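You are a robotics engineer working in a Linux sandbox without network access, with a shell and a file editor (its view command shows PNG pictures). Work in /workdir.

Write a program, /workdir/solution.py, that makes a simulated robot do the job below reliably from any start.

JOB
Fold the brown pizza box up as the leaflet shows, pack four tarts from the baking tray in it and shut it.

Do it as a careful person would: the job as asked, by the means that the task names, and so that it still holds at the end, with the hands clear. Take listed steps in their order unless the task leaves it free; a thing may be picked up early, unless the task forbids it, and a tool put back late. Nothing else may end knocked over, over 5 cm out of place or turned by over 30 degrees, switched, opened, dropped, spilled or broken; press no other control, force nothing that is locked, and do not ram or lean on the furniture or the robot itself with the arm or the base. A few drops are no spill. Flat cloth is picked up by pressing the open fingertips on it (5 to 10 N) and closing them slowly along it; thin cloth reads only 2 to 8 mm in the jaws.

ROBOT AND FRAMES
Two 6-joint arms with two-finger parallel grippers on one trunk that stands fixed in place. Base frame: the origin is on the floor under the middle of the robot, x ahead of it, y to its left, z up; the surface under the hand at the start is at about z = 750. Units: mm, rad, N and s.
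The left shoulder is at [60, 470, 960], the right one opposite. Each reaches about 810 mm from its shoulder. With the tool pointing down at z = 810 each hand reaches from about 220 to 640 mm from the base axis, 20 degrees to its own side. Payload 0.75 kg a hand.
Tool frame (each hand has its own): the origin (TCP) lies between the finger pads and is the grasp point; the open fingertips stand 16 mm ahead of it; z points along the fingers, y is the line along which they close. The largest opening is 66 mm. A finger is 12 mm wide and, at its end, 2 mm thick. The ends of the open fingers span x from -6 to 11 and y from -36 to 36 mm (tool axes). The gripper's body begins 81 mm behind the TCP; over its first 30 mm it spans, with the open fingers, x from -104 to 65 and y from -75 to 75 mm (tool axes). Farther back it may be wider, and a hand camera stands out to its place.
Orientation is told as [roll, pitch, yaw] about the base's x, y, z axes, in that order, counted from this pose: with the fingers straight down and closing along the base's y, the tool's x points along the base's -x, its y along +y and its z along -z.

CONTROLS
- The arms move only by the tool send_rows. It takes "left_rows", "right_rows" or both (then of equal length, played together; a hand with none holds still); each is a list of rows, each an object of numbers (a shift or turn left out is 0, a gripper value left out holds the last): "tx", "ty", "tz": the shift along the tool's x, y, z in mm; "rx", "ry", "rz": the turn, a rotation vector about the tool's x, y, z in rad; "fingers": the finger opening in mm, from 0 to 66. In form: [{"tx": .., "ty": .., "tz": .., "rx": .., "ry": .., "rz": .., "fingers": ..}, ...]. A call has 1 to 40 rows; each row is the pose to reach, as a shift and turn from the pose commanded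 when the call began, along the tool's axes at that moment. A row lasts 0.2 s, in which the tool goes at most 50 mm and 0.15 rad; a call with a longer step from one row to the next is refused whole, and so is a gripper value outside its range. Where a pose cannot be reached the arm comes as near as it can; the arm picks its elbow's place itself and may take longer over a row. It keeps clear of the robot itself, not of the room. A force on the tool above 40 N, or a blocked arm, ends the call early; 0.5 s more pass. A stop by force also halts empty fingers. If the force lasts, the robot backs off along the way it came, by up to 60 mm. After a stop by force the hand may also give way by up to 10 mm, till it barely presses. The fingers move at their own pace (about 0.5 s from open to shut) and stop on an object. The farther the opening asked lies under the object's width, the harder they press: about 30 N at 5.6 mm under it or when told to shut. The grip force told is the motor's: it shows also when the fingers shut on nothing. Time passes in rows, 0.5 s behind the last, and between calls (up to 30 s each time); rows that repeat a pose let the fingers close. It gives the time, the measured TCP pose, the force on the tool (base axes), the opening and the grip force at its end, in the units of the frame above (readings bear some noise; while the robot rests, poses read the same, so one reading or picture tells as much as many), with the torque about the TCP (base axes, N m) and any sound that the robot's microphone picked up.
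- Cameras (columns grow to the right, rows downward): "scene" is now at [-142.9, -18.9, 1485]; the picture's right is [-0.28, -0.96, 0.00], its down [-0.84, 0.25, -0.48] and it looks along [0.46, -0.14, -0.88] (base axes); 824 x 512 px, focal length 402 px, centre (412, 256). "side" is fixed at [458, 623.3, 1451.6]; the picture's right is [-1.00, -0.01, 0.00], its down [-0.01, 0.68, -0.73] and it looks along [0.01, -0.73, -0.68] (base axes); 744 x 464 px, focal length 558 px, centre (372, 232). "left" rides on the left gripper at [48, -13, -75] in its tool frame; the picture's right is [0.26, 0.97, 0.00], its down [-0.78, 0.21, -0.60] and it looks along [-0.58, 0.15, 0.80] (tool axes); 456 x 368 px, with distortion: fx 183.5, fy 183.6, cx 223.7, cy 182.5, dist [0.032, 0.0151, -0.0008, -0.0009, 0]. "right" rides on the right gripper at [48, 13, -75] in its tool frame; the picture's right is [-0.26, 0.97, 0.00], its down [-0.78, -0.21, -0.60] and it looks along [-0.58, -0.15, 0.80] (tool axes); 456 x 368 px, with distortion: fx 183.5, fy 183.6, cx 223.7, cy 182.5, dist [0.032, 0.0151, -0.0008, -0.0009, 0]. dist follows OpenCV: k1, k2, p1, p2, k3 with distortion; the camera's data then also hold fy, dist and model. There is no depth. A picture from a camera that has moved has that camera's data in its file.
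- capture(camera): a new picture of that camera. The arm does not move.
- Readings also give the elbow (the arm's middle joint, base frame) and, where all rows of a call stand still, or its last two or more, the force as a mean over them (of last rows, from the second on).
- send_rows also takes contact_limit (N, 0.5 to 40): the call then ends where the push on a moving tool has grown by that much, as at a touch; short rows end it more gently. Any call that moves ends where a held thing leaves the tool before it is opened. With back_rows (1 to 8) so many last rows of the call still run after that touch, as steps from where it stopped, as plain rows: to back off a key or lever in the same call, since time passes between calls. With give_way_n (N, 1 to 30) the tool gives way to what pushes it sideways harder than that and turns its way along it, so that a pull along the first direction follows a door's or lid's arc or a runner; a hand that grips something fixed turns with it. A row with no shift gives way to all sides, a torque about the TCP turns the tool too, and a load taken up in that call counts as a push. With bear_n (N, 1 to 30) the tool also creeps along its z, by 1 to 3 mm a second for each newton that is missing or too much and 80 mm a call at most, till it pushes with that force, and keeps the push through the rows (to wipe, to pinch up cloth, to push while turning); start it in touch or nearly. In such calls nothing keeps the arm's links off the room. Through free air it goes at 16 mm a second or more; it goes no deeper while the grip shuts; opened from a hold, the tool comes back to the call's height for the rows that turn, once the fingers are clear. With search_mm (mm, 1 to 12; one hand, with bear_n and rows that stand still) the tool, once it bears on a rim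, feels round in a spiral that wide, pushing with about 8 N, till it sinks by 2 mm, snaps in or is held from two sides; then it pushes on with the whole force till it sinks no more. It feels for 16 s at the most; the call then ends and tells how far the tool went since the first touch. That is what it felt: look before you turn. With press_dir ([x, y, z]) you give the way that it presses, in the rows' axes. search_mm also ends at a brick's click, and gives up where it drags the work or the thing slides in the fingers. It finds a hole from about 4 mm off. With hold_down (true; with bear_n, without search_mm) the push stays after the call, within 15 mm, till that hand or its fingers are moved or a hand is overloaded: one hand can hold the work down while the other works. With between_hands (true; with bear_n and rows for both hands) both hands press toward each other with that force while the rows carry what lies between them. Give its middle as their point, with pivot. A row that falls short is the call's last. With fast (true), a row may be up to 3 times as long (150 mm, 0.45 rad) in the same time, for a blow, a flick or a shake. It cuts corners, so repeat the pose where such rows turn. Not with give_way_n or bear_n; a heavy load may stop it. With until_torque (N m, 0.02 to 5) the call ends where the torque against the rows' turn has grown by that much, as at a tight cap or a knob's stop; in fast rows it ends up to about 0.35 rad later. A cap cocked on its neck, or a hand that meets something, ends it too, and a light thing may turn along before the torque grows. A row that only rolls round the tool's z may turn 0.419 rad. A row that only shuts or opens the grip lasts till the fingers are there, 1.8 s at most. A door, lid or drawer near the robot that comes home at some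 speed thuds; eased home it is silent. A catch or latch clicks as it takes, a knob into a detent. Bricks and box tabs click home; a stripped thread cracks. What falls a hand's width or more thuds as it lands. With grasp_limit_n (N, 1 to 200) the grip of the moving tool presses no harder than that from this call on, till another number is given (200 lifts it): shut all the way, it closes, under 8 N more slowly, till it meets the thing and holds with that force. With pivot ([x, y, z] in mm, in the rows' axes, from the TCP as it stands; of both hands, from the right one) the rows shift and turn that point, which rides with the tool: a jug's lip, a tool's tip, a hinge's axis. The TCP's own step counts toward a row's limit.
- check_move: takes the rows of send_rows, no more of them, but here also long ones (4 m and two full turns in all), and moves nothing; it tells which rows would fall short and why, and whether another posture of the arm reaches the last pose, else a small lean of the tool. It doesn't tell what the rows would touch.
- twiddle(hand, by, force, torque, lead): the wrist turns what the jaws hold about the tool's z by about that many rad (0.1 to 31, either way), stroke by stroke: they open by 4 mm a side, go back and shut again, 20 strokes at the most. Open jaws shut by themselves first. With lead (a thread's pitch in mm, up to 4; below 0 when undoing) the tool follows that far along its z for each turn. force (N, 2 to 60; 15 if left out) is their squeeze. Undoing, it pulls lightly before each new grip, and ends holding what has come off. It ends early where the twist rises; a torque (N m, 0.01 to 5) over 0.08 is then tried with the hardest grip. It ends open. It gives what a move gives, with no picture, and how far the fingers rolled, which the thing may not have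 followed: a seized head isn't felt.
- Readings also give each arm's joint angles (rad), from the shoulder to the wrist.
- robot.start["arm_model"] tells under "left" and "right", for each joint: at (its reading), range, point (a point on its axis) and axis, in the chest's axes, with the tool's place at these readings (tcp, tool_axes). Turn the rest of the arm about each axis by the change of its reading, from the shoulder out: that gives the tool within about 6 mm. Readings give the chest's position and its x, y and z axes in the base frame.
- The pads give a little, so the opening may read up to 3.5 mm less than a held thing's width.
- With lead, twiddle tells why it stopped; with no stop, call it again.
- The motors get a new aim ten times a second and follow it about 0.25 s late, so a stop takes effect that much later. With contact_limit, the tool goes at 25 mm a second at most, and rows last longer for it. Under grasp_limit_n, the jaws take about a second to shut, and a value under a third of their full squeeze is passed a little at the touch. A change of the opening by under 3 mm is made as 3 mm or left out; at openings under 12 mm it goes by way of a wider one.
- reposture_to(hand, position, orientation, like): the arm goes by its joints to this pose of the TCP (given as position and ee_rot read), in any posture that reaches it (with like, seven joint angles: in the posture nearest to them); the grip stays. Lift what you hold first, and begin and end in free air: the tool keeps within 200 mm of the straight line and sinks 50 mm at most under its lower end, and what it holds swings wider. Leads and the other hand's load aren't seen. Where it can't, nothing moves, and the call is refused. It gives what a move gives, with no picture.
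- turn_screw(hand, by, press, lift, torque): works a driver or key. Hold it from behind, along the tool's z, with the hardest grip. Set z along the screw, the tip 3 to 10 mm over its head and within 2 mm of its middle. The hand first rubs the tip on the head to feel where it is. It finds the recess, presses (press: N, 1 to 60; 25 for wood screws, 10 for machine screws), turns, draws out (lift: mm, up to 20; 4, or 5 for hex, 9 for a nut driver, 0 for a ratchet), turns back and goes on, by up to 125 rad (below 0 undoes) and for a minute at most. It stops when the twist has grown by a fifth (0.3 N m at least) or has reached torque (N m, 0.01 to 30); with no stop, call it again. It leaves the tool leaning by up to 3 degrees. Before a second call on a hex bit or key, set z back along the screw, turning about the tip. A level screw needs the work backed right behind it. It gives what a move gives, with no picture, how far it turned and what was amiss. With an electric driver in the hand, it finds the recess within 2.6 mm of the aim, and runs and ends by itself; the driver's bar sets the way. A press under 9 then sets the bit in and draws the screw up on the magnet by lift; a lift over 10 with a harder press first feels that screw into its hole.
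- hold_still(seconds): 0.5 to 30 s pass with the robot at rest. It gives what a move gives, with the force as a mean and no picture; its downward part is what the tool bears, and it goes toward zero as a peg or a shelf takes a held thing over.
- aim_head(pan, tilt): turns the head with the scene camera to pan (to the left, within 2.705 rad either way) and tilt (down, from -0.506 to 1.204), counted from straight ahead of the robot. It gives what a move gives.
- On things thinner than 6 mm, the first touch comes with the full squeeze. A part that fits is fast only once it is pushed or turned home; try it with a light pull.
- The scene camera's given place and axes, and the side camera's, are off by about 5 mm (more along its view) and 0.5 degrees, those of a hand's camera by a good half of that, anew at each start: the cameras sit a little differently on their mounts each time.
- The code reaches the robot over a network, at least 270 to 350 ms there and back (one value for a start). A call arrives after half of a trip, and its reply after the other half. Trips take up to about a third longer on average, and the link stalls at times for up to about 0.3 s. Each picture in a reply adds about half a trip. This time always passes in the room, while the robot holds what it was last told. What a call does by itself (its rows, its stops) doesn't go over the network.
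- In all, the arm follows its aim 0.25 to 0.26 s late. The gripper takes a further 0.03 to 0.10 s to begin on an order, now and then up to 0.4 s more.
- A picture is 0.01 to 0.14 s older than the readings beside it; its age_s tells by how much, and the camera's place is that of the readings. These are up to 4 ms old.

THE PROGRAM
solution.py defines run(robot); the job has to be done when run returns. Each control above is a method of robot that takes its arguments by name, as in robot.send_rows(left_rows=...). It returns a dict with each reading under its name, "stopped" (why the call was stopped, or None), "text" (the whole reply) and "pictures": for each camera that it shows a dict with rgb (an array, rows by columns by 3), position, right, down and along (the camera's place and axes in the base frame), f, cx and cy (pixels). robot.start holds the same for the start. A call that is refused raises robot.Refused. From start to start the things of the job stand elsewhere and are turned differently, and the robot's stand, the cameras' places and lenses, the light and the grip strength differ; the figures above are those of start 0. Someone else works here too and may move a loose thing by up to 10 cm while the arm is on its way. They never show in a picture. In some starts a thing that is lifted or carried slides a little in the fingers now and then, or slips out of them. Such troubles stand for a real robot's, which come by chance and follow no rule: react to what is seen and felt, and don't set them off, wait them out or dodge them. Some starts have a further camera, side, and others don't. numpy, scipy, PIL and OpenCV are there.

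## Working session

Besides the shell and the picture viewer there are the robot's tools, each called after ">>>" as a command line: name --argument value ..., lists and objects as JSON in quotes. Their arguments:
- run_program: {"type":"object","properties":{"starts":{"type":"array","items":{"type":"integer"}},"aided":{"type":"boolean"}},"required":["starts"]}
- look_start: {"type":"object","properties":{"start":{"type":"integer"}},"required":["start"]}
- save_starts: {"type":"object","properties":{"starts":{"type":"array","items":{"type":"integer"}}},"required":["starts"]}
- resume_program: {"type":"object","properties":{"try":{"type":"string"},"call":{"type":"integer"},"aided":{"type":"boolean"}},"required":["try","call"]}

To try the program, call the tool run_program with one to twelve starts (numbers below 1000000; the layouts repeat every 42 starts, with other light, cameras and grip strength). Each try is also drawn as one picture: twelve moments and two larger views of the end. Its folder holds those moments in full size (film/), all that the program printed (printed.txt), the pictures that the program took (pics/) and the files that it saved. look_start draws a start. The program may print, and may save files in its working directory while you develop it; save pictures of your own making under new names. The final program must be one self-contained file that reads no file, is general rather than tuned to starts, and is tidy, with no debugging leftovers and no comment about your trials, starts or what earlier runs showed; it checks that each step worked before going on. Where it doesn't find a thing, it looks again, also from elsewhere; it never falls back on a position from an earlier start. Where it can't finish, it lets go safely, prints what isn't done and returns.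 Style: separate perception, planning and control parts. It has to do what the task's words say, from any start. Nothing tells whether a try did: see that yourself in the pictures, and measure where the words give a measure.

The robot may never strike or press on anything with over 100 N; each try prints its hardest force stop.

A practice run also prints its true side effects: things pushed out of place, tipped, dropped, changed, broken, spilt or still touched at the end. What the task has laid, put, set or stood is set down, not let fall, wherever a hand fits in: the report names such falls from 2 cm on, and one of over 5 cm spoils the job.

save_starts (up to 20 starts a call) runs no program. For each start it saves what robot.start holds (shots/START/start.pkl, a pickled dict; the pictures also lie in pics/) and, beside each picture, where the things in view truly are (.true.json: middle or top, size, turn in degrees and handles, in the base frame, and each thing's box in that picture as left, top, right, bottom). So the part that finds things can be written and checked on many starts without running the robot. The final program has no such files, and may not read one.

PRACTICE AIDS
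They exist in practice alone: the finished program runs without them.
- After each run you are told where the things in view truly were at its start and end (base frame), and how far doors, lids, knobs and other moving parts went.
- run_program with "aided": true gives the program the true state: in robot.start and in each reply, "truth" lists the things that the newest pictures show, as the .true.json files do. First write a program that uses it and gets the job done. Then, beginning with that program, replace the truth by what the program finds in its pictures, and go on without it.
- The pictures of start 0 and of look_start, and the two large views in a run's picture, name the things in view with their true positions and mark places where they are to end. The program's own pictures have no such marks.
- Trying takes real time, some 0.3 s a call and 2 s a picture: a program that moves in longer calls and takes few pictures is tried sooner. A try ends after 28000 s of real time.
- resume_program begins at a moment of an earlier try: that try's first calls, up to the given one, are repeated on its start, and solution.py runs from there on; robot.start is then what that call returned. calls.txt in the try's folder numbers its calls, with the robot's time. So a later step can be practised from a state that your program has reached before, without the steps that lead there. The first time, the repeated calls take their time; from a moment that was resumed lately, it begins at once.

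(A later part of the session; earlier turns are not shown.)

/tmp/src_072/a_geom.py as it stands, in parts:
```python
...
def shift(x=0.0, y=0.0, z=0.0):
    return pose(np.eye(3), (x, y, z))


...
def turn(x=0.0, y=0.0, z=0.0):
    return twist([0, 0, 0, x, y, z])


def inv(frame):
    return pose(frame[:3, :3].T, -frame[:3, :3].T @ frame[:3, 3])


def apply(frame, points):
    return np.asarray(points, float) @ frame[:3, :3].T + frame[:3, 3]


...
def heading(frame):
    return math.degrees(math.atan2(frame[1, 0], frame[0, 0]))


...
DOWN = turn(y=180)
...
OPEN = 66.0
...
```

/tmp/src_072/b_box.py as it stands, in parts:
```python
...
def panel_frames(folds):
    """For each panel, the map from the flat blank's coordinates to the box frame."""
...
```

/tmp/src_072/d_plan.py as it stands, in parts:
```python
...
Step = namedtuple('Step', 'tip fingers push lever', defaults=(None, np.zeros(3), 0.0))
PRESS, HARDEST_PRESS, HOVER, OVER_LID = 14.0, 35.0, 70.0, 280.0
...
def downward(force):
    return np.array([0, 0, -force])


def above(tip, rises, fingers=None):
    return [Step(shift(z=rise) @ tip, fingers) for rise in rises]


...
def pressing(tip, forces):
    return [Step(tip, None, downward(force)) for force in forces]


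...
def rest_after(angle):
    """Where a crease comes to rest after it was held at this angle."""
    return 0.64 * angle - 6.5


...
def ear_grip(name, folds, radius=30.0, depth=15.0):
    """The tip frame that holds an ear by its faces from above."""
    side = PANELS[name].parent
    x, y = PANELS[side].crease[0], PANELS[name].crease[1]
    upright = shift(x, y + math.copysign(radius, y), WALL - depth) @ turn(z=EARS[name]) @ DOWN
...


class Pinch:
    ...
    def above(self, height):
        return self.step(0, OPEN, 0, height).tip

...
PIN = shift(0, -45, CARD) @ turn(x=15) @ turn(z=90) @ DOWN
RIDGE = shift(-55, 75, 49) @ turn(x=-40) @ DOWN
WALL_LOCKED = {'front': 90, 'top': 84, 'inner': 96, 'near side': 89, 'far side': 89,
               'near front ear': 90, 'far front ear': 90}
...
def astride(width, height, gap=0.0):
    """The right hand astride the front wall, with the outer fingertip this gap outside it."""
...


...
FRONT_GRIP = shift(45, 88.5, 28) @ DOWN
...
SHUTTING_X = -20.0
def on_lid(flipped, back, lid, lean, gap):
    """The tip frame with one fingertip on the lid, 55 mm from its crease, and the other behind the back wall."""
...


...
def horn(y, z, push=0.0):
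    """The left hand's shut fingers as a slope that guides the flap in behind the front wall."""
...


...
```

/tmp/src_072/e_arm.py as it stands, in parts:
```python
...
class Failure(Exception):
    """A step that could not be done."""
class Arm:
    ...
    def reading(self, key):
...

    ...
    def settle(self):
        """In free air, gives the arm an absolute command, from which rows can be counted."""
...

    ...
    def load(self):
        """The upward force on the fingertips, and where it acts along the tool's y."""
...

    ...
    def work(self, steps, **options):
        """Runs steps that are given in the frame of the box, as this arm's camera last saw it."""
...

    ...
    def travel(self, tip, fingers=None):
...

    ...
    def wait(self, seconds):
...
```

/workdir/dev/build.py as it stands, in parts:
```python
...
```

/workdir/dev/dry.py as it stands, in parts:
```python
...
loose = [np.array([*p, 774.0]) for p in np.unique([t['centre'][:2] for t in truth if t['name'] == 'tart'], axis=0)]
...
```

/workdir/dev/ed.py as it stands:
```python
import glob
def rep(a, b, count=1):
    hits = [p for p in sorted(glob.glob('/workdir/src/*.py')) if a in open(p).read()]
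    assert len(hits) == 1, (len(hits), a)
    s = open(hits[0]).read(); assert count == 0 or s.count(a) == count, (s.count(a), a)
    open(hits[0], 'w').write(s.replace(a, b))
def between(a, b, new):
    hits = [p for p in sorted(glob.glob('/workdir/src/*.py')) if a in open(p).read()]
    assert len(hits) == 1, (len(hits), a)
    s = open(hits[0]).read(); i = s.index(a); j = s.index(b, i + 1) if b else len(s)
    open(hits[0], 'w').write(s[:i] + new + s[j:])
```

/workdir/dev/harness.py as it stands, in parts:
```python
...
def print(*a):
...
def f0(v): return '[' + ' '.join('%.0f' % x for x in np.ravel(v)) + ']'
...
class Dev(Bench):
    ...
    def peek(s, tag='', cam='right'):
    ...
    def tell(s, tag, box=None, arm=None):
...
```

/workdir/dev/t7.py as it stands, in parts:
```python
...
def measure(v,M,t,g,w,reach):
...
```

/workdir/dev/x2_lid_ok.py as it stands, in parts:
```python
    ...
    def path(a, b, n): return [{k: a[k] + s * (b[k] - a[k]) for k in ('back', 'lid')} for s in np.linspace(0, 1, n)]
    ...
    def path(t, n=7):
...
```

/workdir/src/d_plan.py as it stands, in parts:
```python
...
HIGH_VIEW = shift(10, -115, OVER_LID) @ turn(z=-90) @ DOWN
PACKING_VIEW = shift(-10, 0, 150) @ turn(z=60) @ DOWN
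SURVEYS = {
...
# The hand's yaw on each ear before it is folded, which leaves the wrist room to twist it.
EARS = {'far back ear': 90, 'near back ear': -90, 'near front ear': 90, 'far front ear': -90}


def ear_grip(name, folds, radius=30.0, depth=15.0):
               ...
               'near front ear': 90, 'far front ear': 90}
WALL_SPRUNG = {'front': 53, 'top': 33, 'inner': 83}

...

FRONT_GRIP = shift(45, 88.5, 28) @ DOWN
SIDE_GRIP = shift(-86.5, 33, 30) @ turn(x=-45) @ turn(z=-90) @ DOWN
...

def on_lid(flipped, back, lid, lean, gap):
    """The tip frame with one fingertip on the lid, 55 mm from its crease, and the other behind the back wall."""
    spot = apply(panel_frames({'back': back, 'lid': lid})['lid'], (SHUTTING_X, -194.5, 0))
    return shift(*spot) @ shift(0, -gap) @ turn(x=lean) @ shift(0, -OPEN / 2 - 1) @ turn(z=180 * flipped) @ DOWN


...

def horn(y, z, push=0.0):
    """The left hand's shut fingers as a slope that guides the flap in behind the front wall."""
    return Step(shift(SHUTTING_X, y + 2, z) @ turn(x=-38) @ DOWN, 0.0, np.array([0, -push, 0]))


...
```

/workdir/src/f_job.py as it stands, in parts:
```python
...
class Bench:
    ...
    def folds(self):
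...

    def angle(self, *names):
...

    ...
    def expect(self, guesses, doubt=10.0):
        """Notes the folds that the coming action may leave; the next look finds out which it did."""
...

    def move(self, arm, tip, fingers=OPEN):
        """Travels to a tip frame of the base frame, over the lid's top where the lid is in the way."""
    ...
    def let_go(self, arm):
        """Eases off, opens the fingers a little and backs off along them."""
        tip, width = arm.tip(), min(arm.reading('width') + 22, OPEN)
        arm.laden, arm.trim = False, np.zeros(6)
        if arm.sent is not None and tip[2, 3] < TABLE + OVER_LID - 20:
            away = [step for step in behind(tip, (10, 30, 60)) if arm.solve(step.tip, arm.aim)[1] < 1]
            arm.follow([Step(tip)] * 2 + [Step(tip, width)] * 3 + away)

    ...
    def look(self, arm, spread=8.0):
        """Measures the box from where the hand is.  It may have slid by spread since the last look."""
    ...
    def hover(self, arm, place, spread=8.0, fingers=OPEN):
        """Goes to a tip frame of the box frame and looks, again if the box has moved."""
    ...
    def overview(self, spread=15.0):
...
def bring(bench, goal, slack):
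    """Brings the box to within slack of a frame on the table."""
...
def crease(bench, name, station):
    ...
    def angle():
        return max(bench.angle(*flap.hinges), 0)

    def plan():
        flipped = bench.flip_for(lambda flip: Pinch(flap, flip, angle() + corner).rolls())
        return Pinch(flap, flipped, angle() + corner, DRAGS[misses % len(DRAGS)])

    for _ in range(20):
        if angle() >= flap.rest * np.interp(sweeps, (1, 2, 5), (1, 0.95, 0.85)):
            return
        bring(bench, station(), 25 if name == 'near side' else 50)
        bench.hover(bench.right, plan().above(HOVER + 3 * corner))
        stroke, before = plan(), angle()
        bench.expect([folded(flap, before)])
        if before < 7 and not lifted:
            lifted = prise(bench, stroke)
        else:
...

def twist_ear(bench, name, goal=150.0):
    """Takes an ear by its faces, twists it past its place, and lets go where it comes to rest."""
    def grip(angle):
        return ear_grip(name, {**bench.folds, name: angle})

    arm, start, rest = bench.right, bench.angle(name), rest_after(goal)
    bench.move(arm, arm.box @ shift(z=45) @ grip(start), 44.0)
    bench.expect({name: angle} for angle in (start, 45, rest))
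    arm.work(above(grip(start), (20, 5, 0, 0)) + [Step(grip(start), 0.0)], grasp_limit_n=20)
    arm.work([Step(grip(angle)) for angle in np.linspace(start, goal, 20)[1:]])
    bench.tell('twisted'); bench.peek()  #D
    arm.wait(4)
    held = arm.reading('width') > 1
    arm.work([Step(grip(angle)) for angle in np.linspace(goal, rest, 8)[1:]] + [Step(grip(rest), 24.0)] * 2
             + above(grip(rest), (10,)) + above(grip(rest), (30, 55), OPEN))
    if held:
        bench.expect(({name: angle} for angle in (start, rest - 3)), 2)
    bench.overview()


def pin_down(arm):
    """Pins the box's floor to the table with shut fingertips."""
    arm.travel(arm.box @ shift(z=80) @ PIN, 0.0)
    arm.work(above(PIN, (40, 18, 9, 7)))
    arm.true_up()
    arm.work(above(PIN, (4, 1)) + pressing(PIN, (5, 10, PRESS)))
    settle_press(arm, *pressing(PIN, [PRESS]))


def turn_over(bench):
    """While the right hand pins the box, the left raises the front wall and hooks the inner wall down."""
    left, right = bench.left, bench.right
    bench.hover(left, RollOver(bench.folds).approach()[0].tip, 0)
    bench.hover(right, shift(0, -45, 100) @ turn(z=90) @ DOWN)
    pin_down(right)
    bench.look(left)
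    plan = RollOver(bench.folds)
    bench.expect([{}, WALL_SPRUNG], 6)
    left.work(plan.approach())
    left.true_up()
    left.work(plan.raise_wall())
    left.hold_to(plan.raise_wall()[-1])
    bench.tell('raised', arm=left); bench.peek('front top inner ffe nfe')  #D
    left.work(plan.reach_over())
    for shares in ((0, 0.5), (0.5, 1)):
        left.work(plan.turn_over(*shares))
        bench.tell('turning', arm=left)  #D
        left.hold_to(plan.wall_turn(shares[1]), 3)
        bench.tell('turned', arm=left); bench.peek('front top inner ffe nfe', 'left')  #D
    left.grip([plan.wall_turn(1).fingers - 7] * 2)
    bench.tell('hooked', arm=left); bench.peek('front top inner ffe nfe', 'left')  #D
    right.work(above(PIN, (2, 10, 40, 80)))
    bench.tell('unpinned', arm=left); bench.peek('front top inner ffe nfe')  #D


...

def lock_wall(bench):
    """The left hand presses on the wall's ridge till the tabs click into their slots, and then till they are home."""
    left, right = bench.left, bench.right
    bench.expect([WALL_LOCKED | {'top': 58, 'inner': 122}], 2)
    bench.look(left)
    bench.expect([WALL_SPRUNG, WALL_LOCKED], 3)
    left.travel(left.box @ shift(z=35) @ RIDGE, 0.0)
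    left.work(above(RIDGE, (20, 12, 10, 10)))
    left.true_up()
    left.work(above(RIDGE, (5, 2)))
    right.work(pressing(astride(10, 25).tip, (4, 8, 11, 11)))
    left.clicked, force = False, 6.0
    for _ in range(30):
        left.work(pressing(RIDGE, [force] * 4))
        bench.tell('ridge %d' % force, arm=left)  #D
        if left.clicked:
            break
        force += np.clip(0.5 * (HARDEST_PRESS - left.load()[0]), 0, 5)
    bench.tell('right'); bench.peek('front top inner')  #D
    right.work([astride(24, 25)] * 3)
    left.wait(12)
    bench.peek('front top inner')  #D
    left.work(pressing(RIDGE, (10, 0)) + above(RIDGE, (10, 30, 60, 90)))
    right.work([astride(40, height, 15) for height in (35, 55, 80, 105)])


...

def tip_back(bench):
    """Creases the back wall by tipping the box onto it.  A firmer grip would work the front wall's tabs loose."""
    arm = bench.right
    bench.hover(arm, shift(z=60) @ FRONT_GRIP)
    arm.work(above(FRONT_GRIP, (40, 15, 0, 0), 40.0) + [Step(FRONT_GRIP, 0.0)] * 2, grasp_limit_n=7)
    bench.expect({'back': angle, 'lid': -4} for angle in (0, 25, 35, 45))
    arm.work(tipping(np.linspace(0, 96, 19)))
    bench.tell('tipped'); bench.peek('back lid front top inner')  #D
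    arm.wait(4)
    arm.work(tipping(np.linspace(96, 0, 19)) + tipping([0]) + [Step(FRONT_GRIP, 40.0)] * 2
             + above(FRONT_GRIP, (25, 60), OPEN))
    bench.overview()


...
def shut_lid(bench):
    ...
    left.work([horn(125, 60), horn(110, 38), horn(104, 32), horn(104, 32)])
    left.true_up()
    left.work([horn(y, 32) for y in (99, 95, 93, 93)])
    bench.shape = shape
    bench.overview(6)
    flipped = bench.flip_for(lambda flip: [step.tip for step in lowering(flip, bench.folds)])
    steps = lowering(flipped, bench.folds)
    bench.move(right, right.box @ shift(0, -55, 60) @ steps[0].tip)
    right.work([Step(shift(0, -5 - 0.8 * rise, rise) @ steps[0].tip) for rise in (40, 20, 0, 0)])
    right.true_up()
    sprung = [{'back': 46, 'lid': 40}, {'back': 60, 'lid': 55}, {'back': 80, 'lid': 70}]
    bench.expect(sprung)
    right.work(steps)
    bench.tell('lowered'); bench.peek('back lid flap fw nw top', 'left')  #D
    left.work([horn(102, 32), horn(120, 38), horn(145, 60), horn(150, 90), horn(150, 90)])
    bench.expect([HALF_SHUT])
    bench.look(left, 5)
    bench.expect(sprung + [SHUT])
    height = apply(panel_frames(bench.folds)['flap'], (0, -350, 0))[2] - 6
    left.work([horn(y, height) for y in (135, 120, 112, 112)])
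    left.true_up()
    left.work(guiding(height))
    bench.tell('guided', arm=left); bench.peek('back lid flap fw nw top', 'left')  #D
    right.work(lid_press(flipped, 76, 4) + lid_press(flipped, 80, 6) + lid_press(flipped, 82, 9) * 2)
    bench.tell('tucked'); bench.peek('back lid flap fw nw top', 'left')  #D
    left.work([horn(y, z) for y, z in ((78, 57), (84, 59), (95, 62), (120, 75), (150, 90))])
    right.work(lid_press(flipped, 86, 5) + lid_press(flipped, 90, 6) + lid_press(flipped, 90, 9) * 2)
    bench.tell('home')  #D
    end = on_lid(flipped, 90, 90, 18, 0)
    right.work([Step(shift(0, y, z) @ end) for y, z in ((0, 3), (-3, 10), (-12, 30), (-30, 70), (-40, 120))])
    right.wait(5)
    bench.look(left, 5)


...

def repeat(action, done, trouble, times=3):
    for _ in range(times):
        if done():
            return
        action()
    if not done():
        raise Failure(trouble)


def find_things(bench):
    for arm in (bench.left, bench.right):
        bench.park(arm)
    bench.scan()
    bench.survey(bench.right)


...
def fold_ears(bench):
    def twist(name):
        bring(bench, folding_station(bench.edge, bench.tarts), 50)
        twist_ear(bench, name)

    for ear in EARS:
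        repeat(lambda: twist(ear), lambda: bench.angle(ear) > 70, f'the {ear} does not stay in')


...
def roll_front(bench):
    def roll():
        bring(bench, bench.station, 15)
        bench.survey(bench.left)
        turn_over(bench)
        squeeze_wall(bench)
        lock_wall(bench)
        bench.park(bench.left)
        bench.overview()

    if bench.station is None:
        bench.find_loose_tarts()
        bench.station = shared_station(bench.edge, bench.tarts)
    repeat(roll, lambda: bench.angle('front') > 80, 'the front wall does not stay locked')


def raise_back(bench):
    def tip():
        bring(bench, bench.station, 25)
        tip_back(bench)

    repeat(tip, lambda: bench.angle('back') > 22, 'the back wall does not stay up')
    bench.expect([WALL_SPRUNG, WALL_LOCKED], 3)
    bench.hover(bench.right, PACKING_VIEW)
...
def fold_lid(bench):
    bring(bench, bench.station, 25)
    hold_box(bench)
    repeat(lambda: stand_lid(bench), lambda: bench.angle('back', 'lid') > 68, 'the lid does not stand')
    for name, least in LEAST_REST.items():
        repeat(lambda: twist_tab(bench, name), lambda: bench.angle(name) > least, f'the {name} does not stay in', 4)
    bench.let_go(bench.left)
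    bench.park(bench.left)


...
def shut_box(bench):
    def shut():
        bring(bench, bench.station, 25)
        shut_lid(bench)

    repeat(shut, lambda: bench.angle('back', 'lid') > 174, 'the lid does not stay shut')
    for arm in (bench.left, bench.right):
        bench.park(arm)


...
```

```bash
cd /workdir && cat > /tmp/e.py <<'EOF'
import sys; sys.path.insert(0,'dev')
from ed import *
between('''def on_lid(flipped, back, lid, lean, gap):''', '''def horn(y, z, push=0.0):''', '''def on_lid(flipped, back, lid, lean, gap, along=55.0, width=OPEN, forward=0.0, down=0.0):
    """A step with one fingertip on the lid, this far along it from its crease, and the other behind the back wall."""
    spot = apply(panel_frames({'back': back, 'lid': lid})['lid'], (SHUTTING_X, -139.5 - along, 0))
    tip = shift(*spot) @ shift(0, -gap) @ turn(x=lean) @ shift(0, -width / 2 - 1) @ turn(z=180 * flipped) @ DOWN
    return Step(tip, width, np.array([0, forward, -down]))


def lowering(flipped, folds):
    """Steps that push the back wall upright, which keeps the wings off the ears,
    and then bring the lid down till its flap hangs before the front wall."""
    back, lid = folds['back'], min(folds['lid'], 44)
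    way = np.array([(back, lid, 52, 25, 20, 26, 0, 0), (back, lid, 52, 0, 20, 26, 0, 0),
                    (70, lid + 6, 54, -2, 18, 28, 2.5, 0), (90, lid + 9, 54, -3, 18, 30, 4.5, 0.5),
                    (90, 58, 45, -3, 38, 50, 4.5, 2), (90, 68, 37, -3, 55, OPEN, 3, 3)])
    return [on_lid(flipped, *(a + share * (b - a))) for a, b in zip(way, way[1:]) for share in np.linspace(0, 1, 6)[1:]]


def lid_press(flipped, angle, force):
    return [on_lid(flipped, 90, angle, 37 - (angle - 68) * 0.85, -3, forward=1.5, down=force)] * 3


''')
rep('''    right.work([Step(shift(0, -5 - 0.8 * rise, rise) @ steps[0].tip) for rise in (40, 20, 0, 0)])''',
    '''    right.work([Step(shift(0, -5 - 0.8 * rise, rise) @ steps[0].tip, steps[0].fingers) for rise in (40, 20, 0, 0)])''')
rep('''    right.work(steps)
''', '''    right.work(steps[:15], contact_limit=22)  #D
    bench.tell('upright'); bench.peek('back lid flap fw nw top', 'left')  #D
    steps = steps[15:]  #D
    right.work(steps, contact_limit=22)
    right.work(lid_press(flipped, 68, 3))
''')
rep('''    end = on_lid(flipped, 90, 90, 18, 0)
''', '''    end = on_lid(flipped, 90, 90, 18, 0).tip
''')
# ears
between('''def twist_ear(bench, name, goal=150.0):''', '''def pin_down(arm):''', '''def twist_ear(bench, name, goal=150.0):
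    """Takes an ear by its faces, twists it past its place, and lets go where it comes to rest.
    A light push keeps the box from turning along; what it does turn, the ear lacks."""
    def grip(angle):
        return ear_grip(name, {**bench.folds, name: angle})

    arm, start, rest = bench.right, bench.angle(name), rest_after(goal)
    bench.move(arm, arm.box @ shift(z=45) @ grip(start), 44.0)
    bench.expect({name: angle} for angle in (start, 45, rest))
    arm.work(above(grip(start), (20, 5, 0, 0)) + [Step(grip(start), 0.0)], grasp_limit_n=20)
    arm.work([Step(grip(angle), None, downward(EAR_PUSH)) for angle in np.linspace(start, goal, 20)[1:]])
    bench.tell('twisted'); bench.peek()  #D
    arm.wait(4)
    held, before = arm.reading('width') > 1, bench.box
    arm.work([Step(grip(angle)) for angle in np.linspace(goal, rest, 8)[1:]] + [Step(grip(rest), 24.0)] * 2
             + above(grip(rest), (10,)) + above(grip(rest), (30, 55), OPEN))
    if held:
        bench.expect(({name: angle} for angle in (start, rest - 3)), 2)
    bench.overview()
    slip = abs(heading(inv(before) @ bench.box))
    if slip > 8 and bench.angle(name) > start + 10:
        bench.expect([{name: max(rest_after(goal - slip) - 3, start)}], 2)
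        bench.overview(2)


''')
rep('''EARS = {'far back ear': 90, 'near back ear': -90, 'near front ear': 90, 'far front ear': -90}
''', '''EARS = {'far back ear': 90, 'near back ear': -90, 'near front ear': 90, 'far front ear': -90}
EAR_PUSH = 2.0
''')
between('''def repeat(action, done, trouble, times=3):''', '''def find_things(bench):''', '''def repeat(action, measure, marks, trouble):
    """Repeats an action till the measure passes its mark; there is one mark for each time that it is taken."""
    for mark in marks[:-1]:
        if measure() > mark:
            return
        action()
    if measure() <= marks[-1]:
        raise Failure(trouble)


''')
rep('''lambda: bench.angle(ear) > 70, f'the {ear} does not stay in')''', '''lambda: bench.angle(ear), (78, 78, 75, 68), f'the {ear} does not stay in')''')
rep('''repeat(roll, lambda: bench.angle('front') > 80, 'the''', '''repeat(roll, lambda: bench.angle('front'), [80] * 4, 'the''')
rep('''    def tip():
        bring(bench, bench.station, 25)
        tip_back(bench)

    repeat(tip, lambda: bench.angle('back') > 22, 'the back wall does not stay up')''', '''    def tip():
        bring(bench, bench.station, 25)
        tip_back(bench, next(forces))

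    forces = iter((8, 12, 16))
    repeat(tip, lambda: bench.angle('back'), (35, 35, 30, 22), 'the back wall does not stay up')''')
rep('''def tip_back(bench):
    """Creases the back wall by tipping the box onto it.  A firmer grip would work the front wall's tabs loose."""''',
'''def tip_back(bench, force):
    """Creases the back wall by tipping the box onto it.  A firm grip would work the front wall's tabs loose."""''')
rep('''+ [Step(FRONT_GRIP, 0.0)] * 2, grasp_limit_n=7)''', '''+ [Step(FRONT_GRIP, 0.0)] * 2, grasp_limit_n=force)''')
rep('''FRONT_GRIP = shift(45, 88.5, 28) @ DOWN''', '''FRONT_GRIP = shift(45, 88.5, 18) @ DOWN''')
rep('''above(FRONT_GRIP, (40, 15, 0, 0), 40.0)''', '''above(FRONT_GRIP, (48, 25, 8, 0, 0), 40.0)''')
rep('''above(FRONT_GRIP, (25, 60), OPEN))''', '''above(FRONT_GRIP, (30, 70), OPEN))''')
rep('''bench.hover(arm, shift(z=60) @ FRONT_GRIP)''', '''bench.hover(arm, shift(z=70) @ FRONT_GRIP)''')
rep('''lambda: bench.angle('back', 'lid') > 68, 'the lid''', '''lambda: bench.angle('back', 'lid'), [68] * 4, 'the lid''')
rep('''lambda: bench.angle(name) > least, f'the {name} does not stay in', 4)''', '''lambda: bench.angle(name), [least] * 5, f'the {name} does not stay in')''')
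rep('''lambda: bench.angle('back', 'lid') > 174, 'the lid''', '''lambda: bench.angle('back', 'lid'), [174] * 4, 'the lid''')
rep('''np.interp(sweeps, (1, 2, 5), (1, 0.95, 0.85))''', '''np.interp(sweeps, (1, 2, 4, 8), (1, 0.975, 0.95, 0.85))''')
# look after unpinning
rep('''    right.work(above(PIN, (2, 10, 40, 80)))
    bench.tell('unpinned', arm=left); bench.peek('front top inner ffe nfe')  #D
''', '''    right.work(pressing(PIN, (9, 4)) + above(PIN, (2, 10, 40, 80)))
''')
rep('''    left, right = bench.left, bench.right
    right.travel(right.box @ astride(56, 95, 23).tip, 56.0)''', '''    left, right = bench.left, bench.right
    right.travel(right.box @ WALL_VIEW, OPEN)
    bench.expect([WALL_HOOKED], 3)
    bench.look(right)
    bench.expect([WALL_SPRUNG], 6)
    right.travel(right.box @ astride(56, 95, 23).tip, 56.0)''')
rep('''WALL_SPRUNG = {'front': 53, 'top': 33, 'inner': 83}''', '''WALL_HOOKED = WALL_LOCKED | {'top': 24, 'inner': 127}
WALL_SPRUNG = {'front': 53, 'top': 33, 'inner': 83}''')
rep('''PACKING_VIEW = shift(-10, 0, 150) @ turn(z=60) @ DOWN''', '''WALL_VIEW = shift(10, -40, 150) @ turn(z=60) @ DOWN
PACKING_VIEW = shift(-10, 0, 150) @ turn(z=60) @ DOWN''')
# ridge
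between('''    left.clicked, force = False, 6.0''', '''    bench.peek('front top inner')  #D
    left.work(pressing(RIDGE, (10, 0))''', '''    left.clicked = False
    force = press_ridge(left, 6.0, 16, lambda: left.clicked)
    bench.tell('right'); bench.peek('front top inner')  #D
    right.work([astride(24, 25)] * 3)
    press_ridge(left, force, 8, lambda: left.load()[0] > HARDEST_PRESS - 6)
    left.wait(12)
''')
rep('''def lock_wall(bench):''', '''def press_ridge(arm, force, rounds, done):
    """Presses ever harder, up to what the arm allows, and afresh after a stop.  Returns the push last asked for."""
    for _ in range(rounds):
        try:
            arm.work(pressing(RIDGE, [force] * 4))
        except Failure:
            arm.settle()
            force /= 2
            continue
        print(arm.robot.n, 'ridge %d' % force, f0(arm.reading('force')))  #D
        if done():
            break
        force += np.clip(0.5 * (HARDEST_PRESS - arm.load()[0]), 0, 5)
    return force


def lock_wall(bench):''')
EOF
python3 /tmp/e.py && python3 dev/build.py dev MAX_TROUBLES=8 && for s in 0 1 3 8 10; do python3 dev/dry.py $s 2>&1 | tail -4 & done; wait; sed -n '/^def lock_wall/,/^# ====/p' src/f_job.py
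```

```text
04:13
0 sim time 1116
8 sim time 1141
10 sim time 1129
3 sim time 1141
1 sim time 1140
def lock_wall(bench):
    """The left hand presses on the wall's ridge till the tabs click into their slots, and then till they are home."""
    left, right = bench.left, bench.right
    bench.expect([WALL_LOCKED | {'top': 58, 'inner': 122}], 2)
    bench.look(left)
    bench.expect([WALL_SPRUNG, WALL_LOCKED], 3)
    left.travel(left.box @ shift(z=35) @ RIDGE, 0.0)
    left.work(above(RIDGE, (20, 12, 10, 10)))
    left.true_up()
    left.work(above(RIDGE, (5, 2)))
    right.work(pressing(astride(10, 25).tip, (4, 8, 11, 11)))
    left.clicked = False
    force = press_ridge(left, 6.0, 16, lambda: left.clicked)
    bench.tell('right'); bench.peek('front top inner')  #D
    right.work([astride(24, 25)] * 3)
    press_ridge(left, force, 8, lambda: left.load()[0] > HARDEST_PRESS - 6)
    left.wait(12)
    bench.peek('front top inner')  #D
    left.work(pressing(RIDGE, (10, 0)) + above(RIDGE, (10, 30, 60, 90)))
    right.work([astride(40, height, 15) for height in (35, 55, 80, 105)])


# ==========================================================================
```

```bash
cd /workdir && cat > /tmp/e.py <<'EOF'
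import sys; sys.path.insert(0,'dev')
from ed import *
rep('''        """Eases off, opens the fingers a little and backs off along them."""
        tip, width = arm.tip(), min(arm.reading('width') + 22, OPEN)''', '''        """Eases off, opens the fingers a little unless they are shut on nothing, and backs off along them."""
        tip, width = arm.tip(), min(arm.reading('width') + 22, OPEN) * (arm.reading('width') > 1)''')
EOF
python3 /tmp/e.py && python3 dev/build.py dev MAX_TROUBLES=8 && python3 dev/dry.py 2 | tail -2 && rm -rf /tmp/src_073 && cp -r src /tmp/src_073
```

```text
04:13
2 sim time 1139
```

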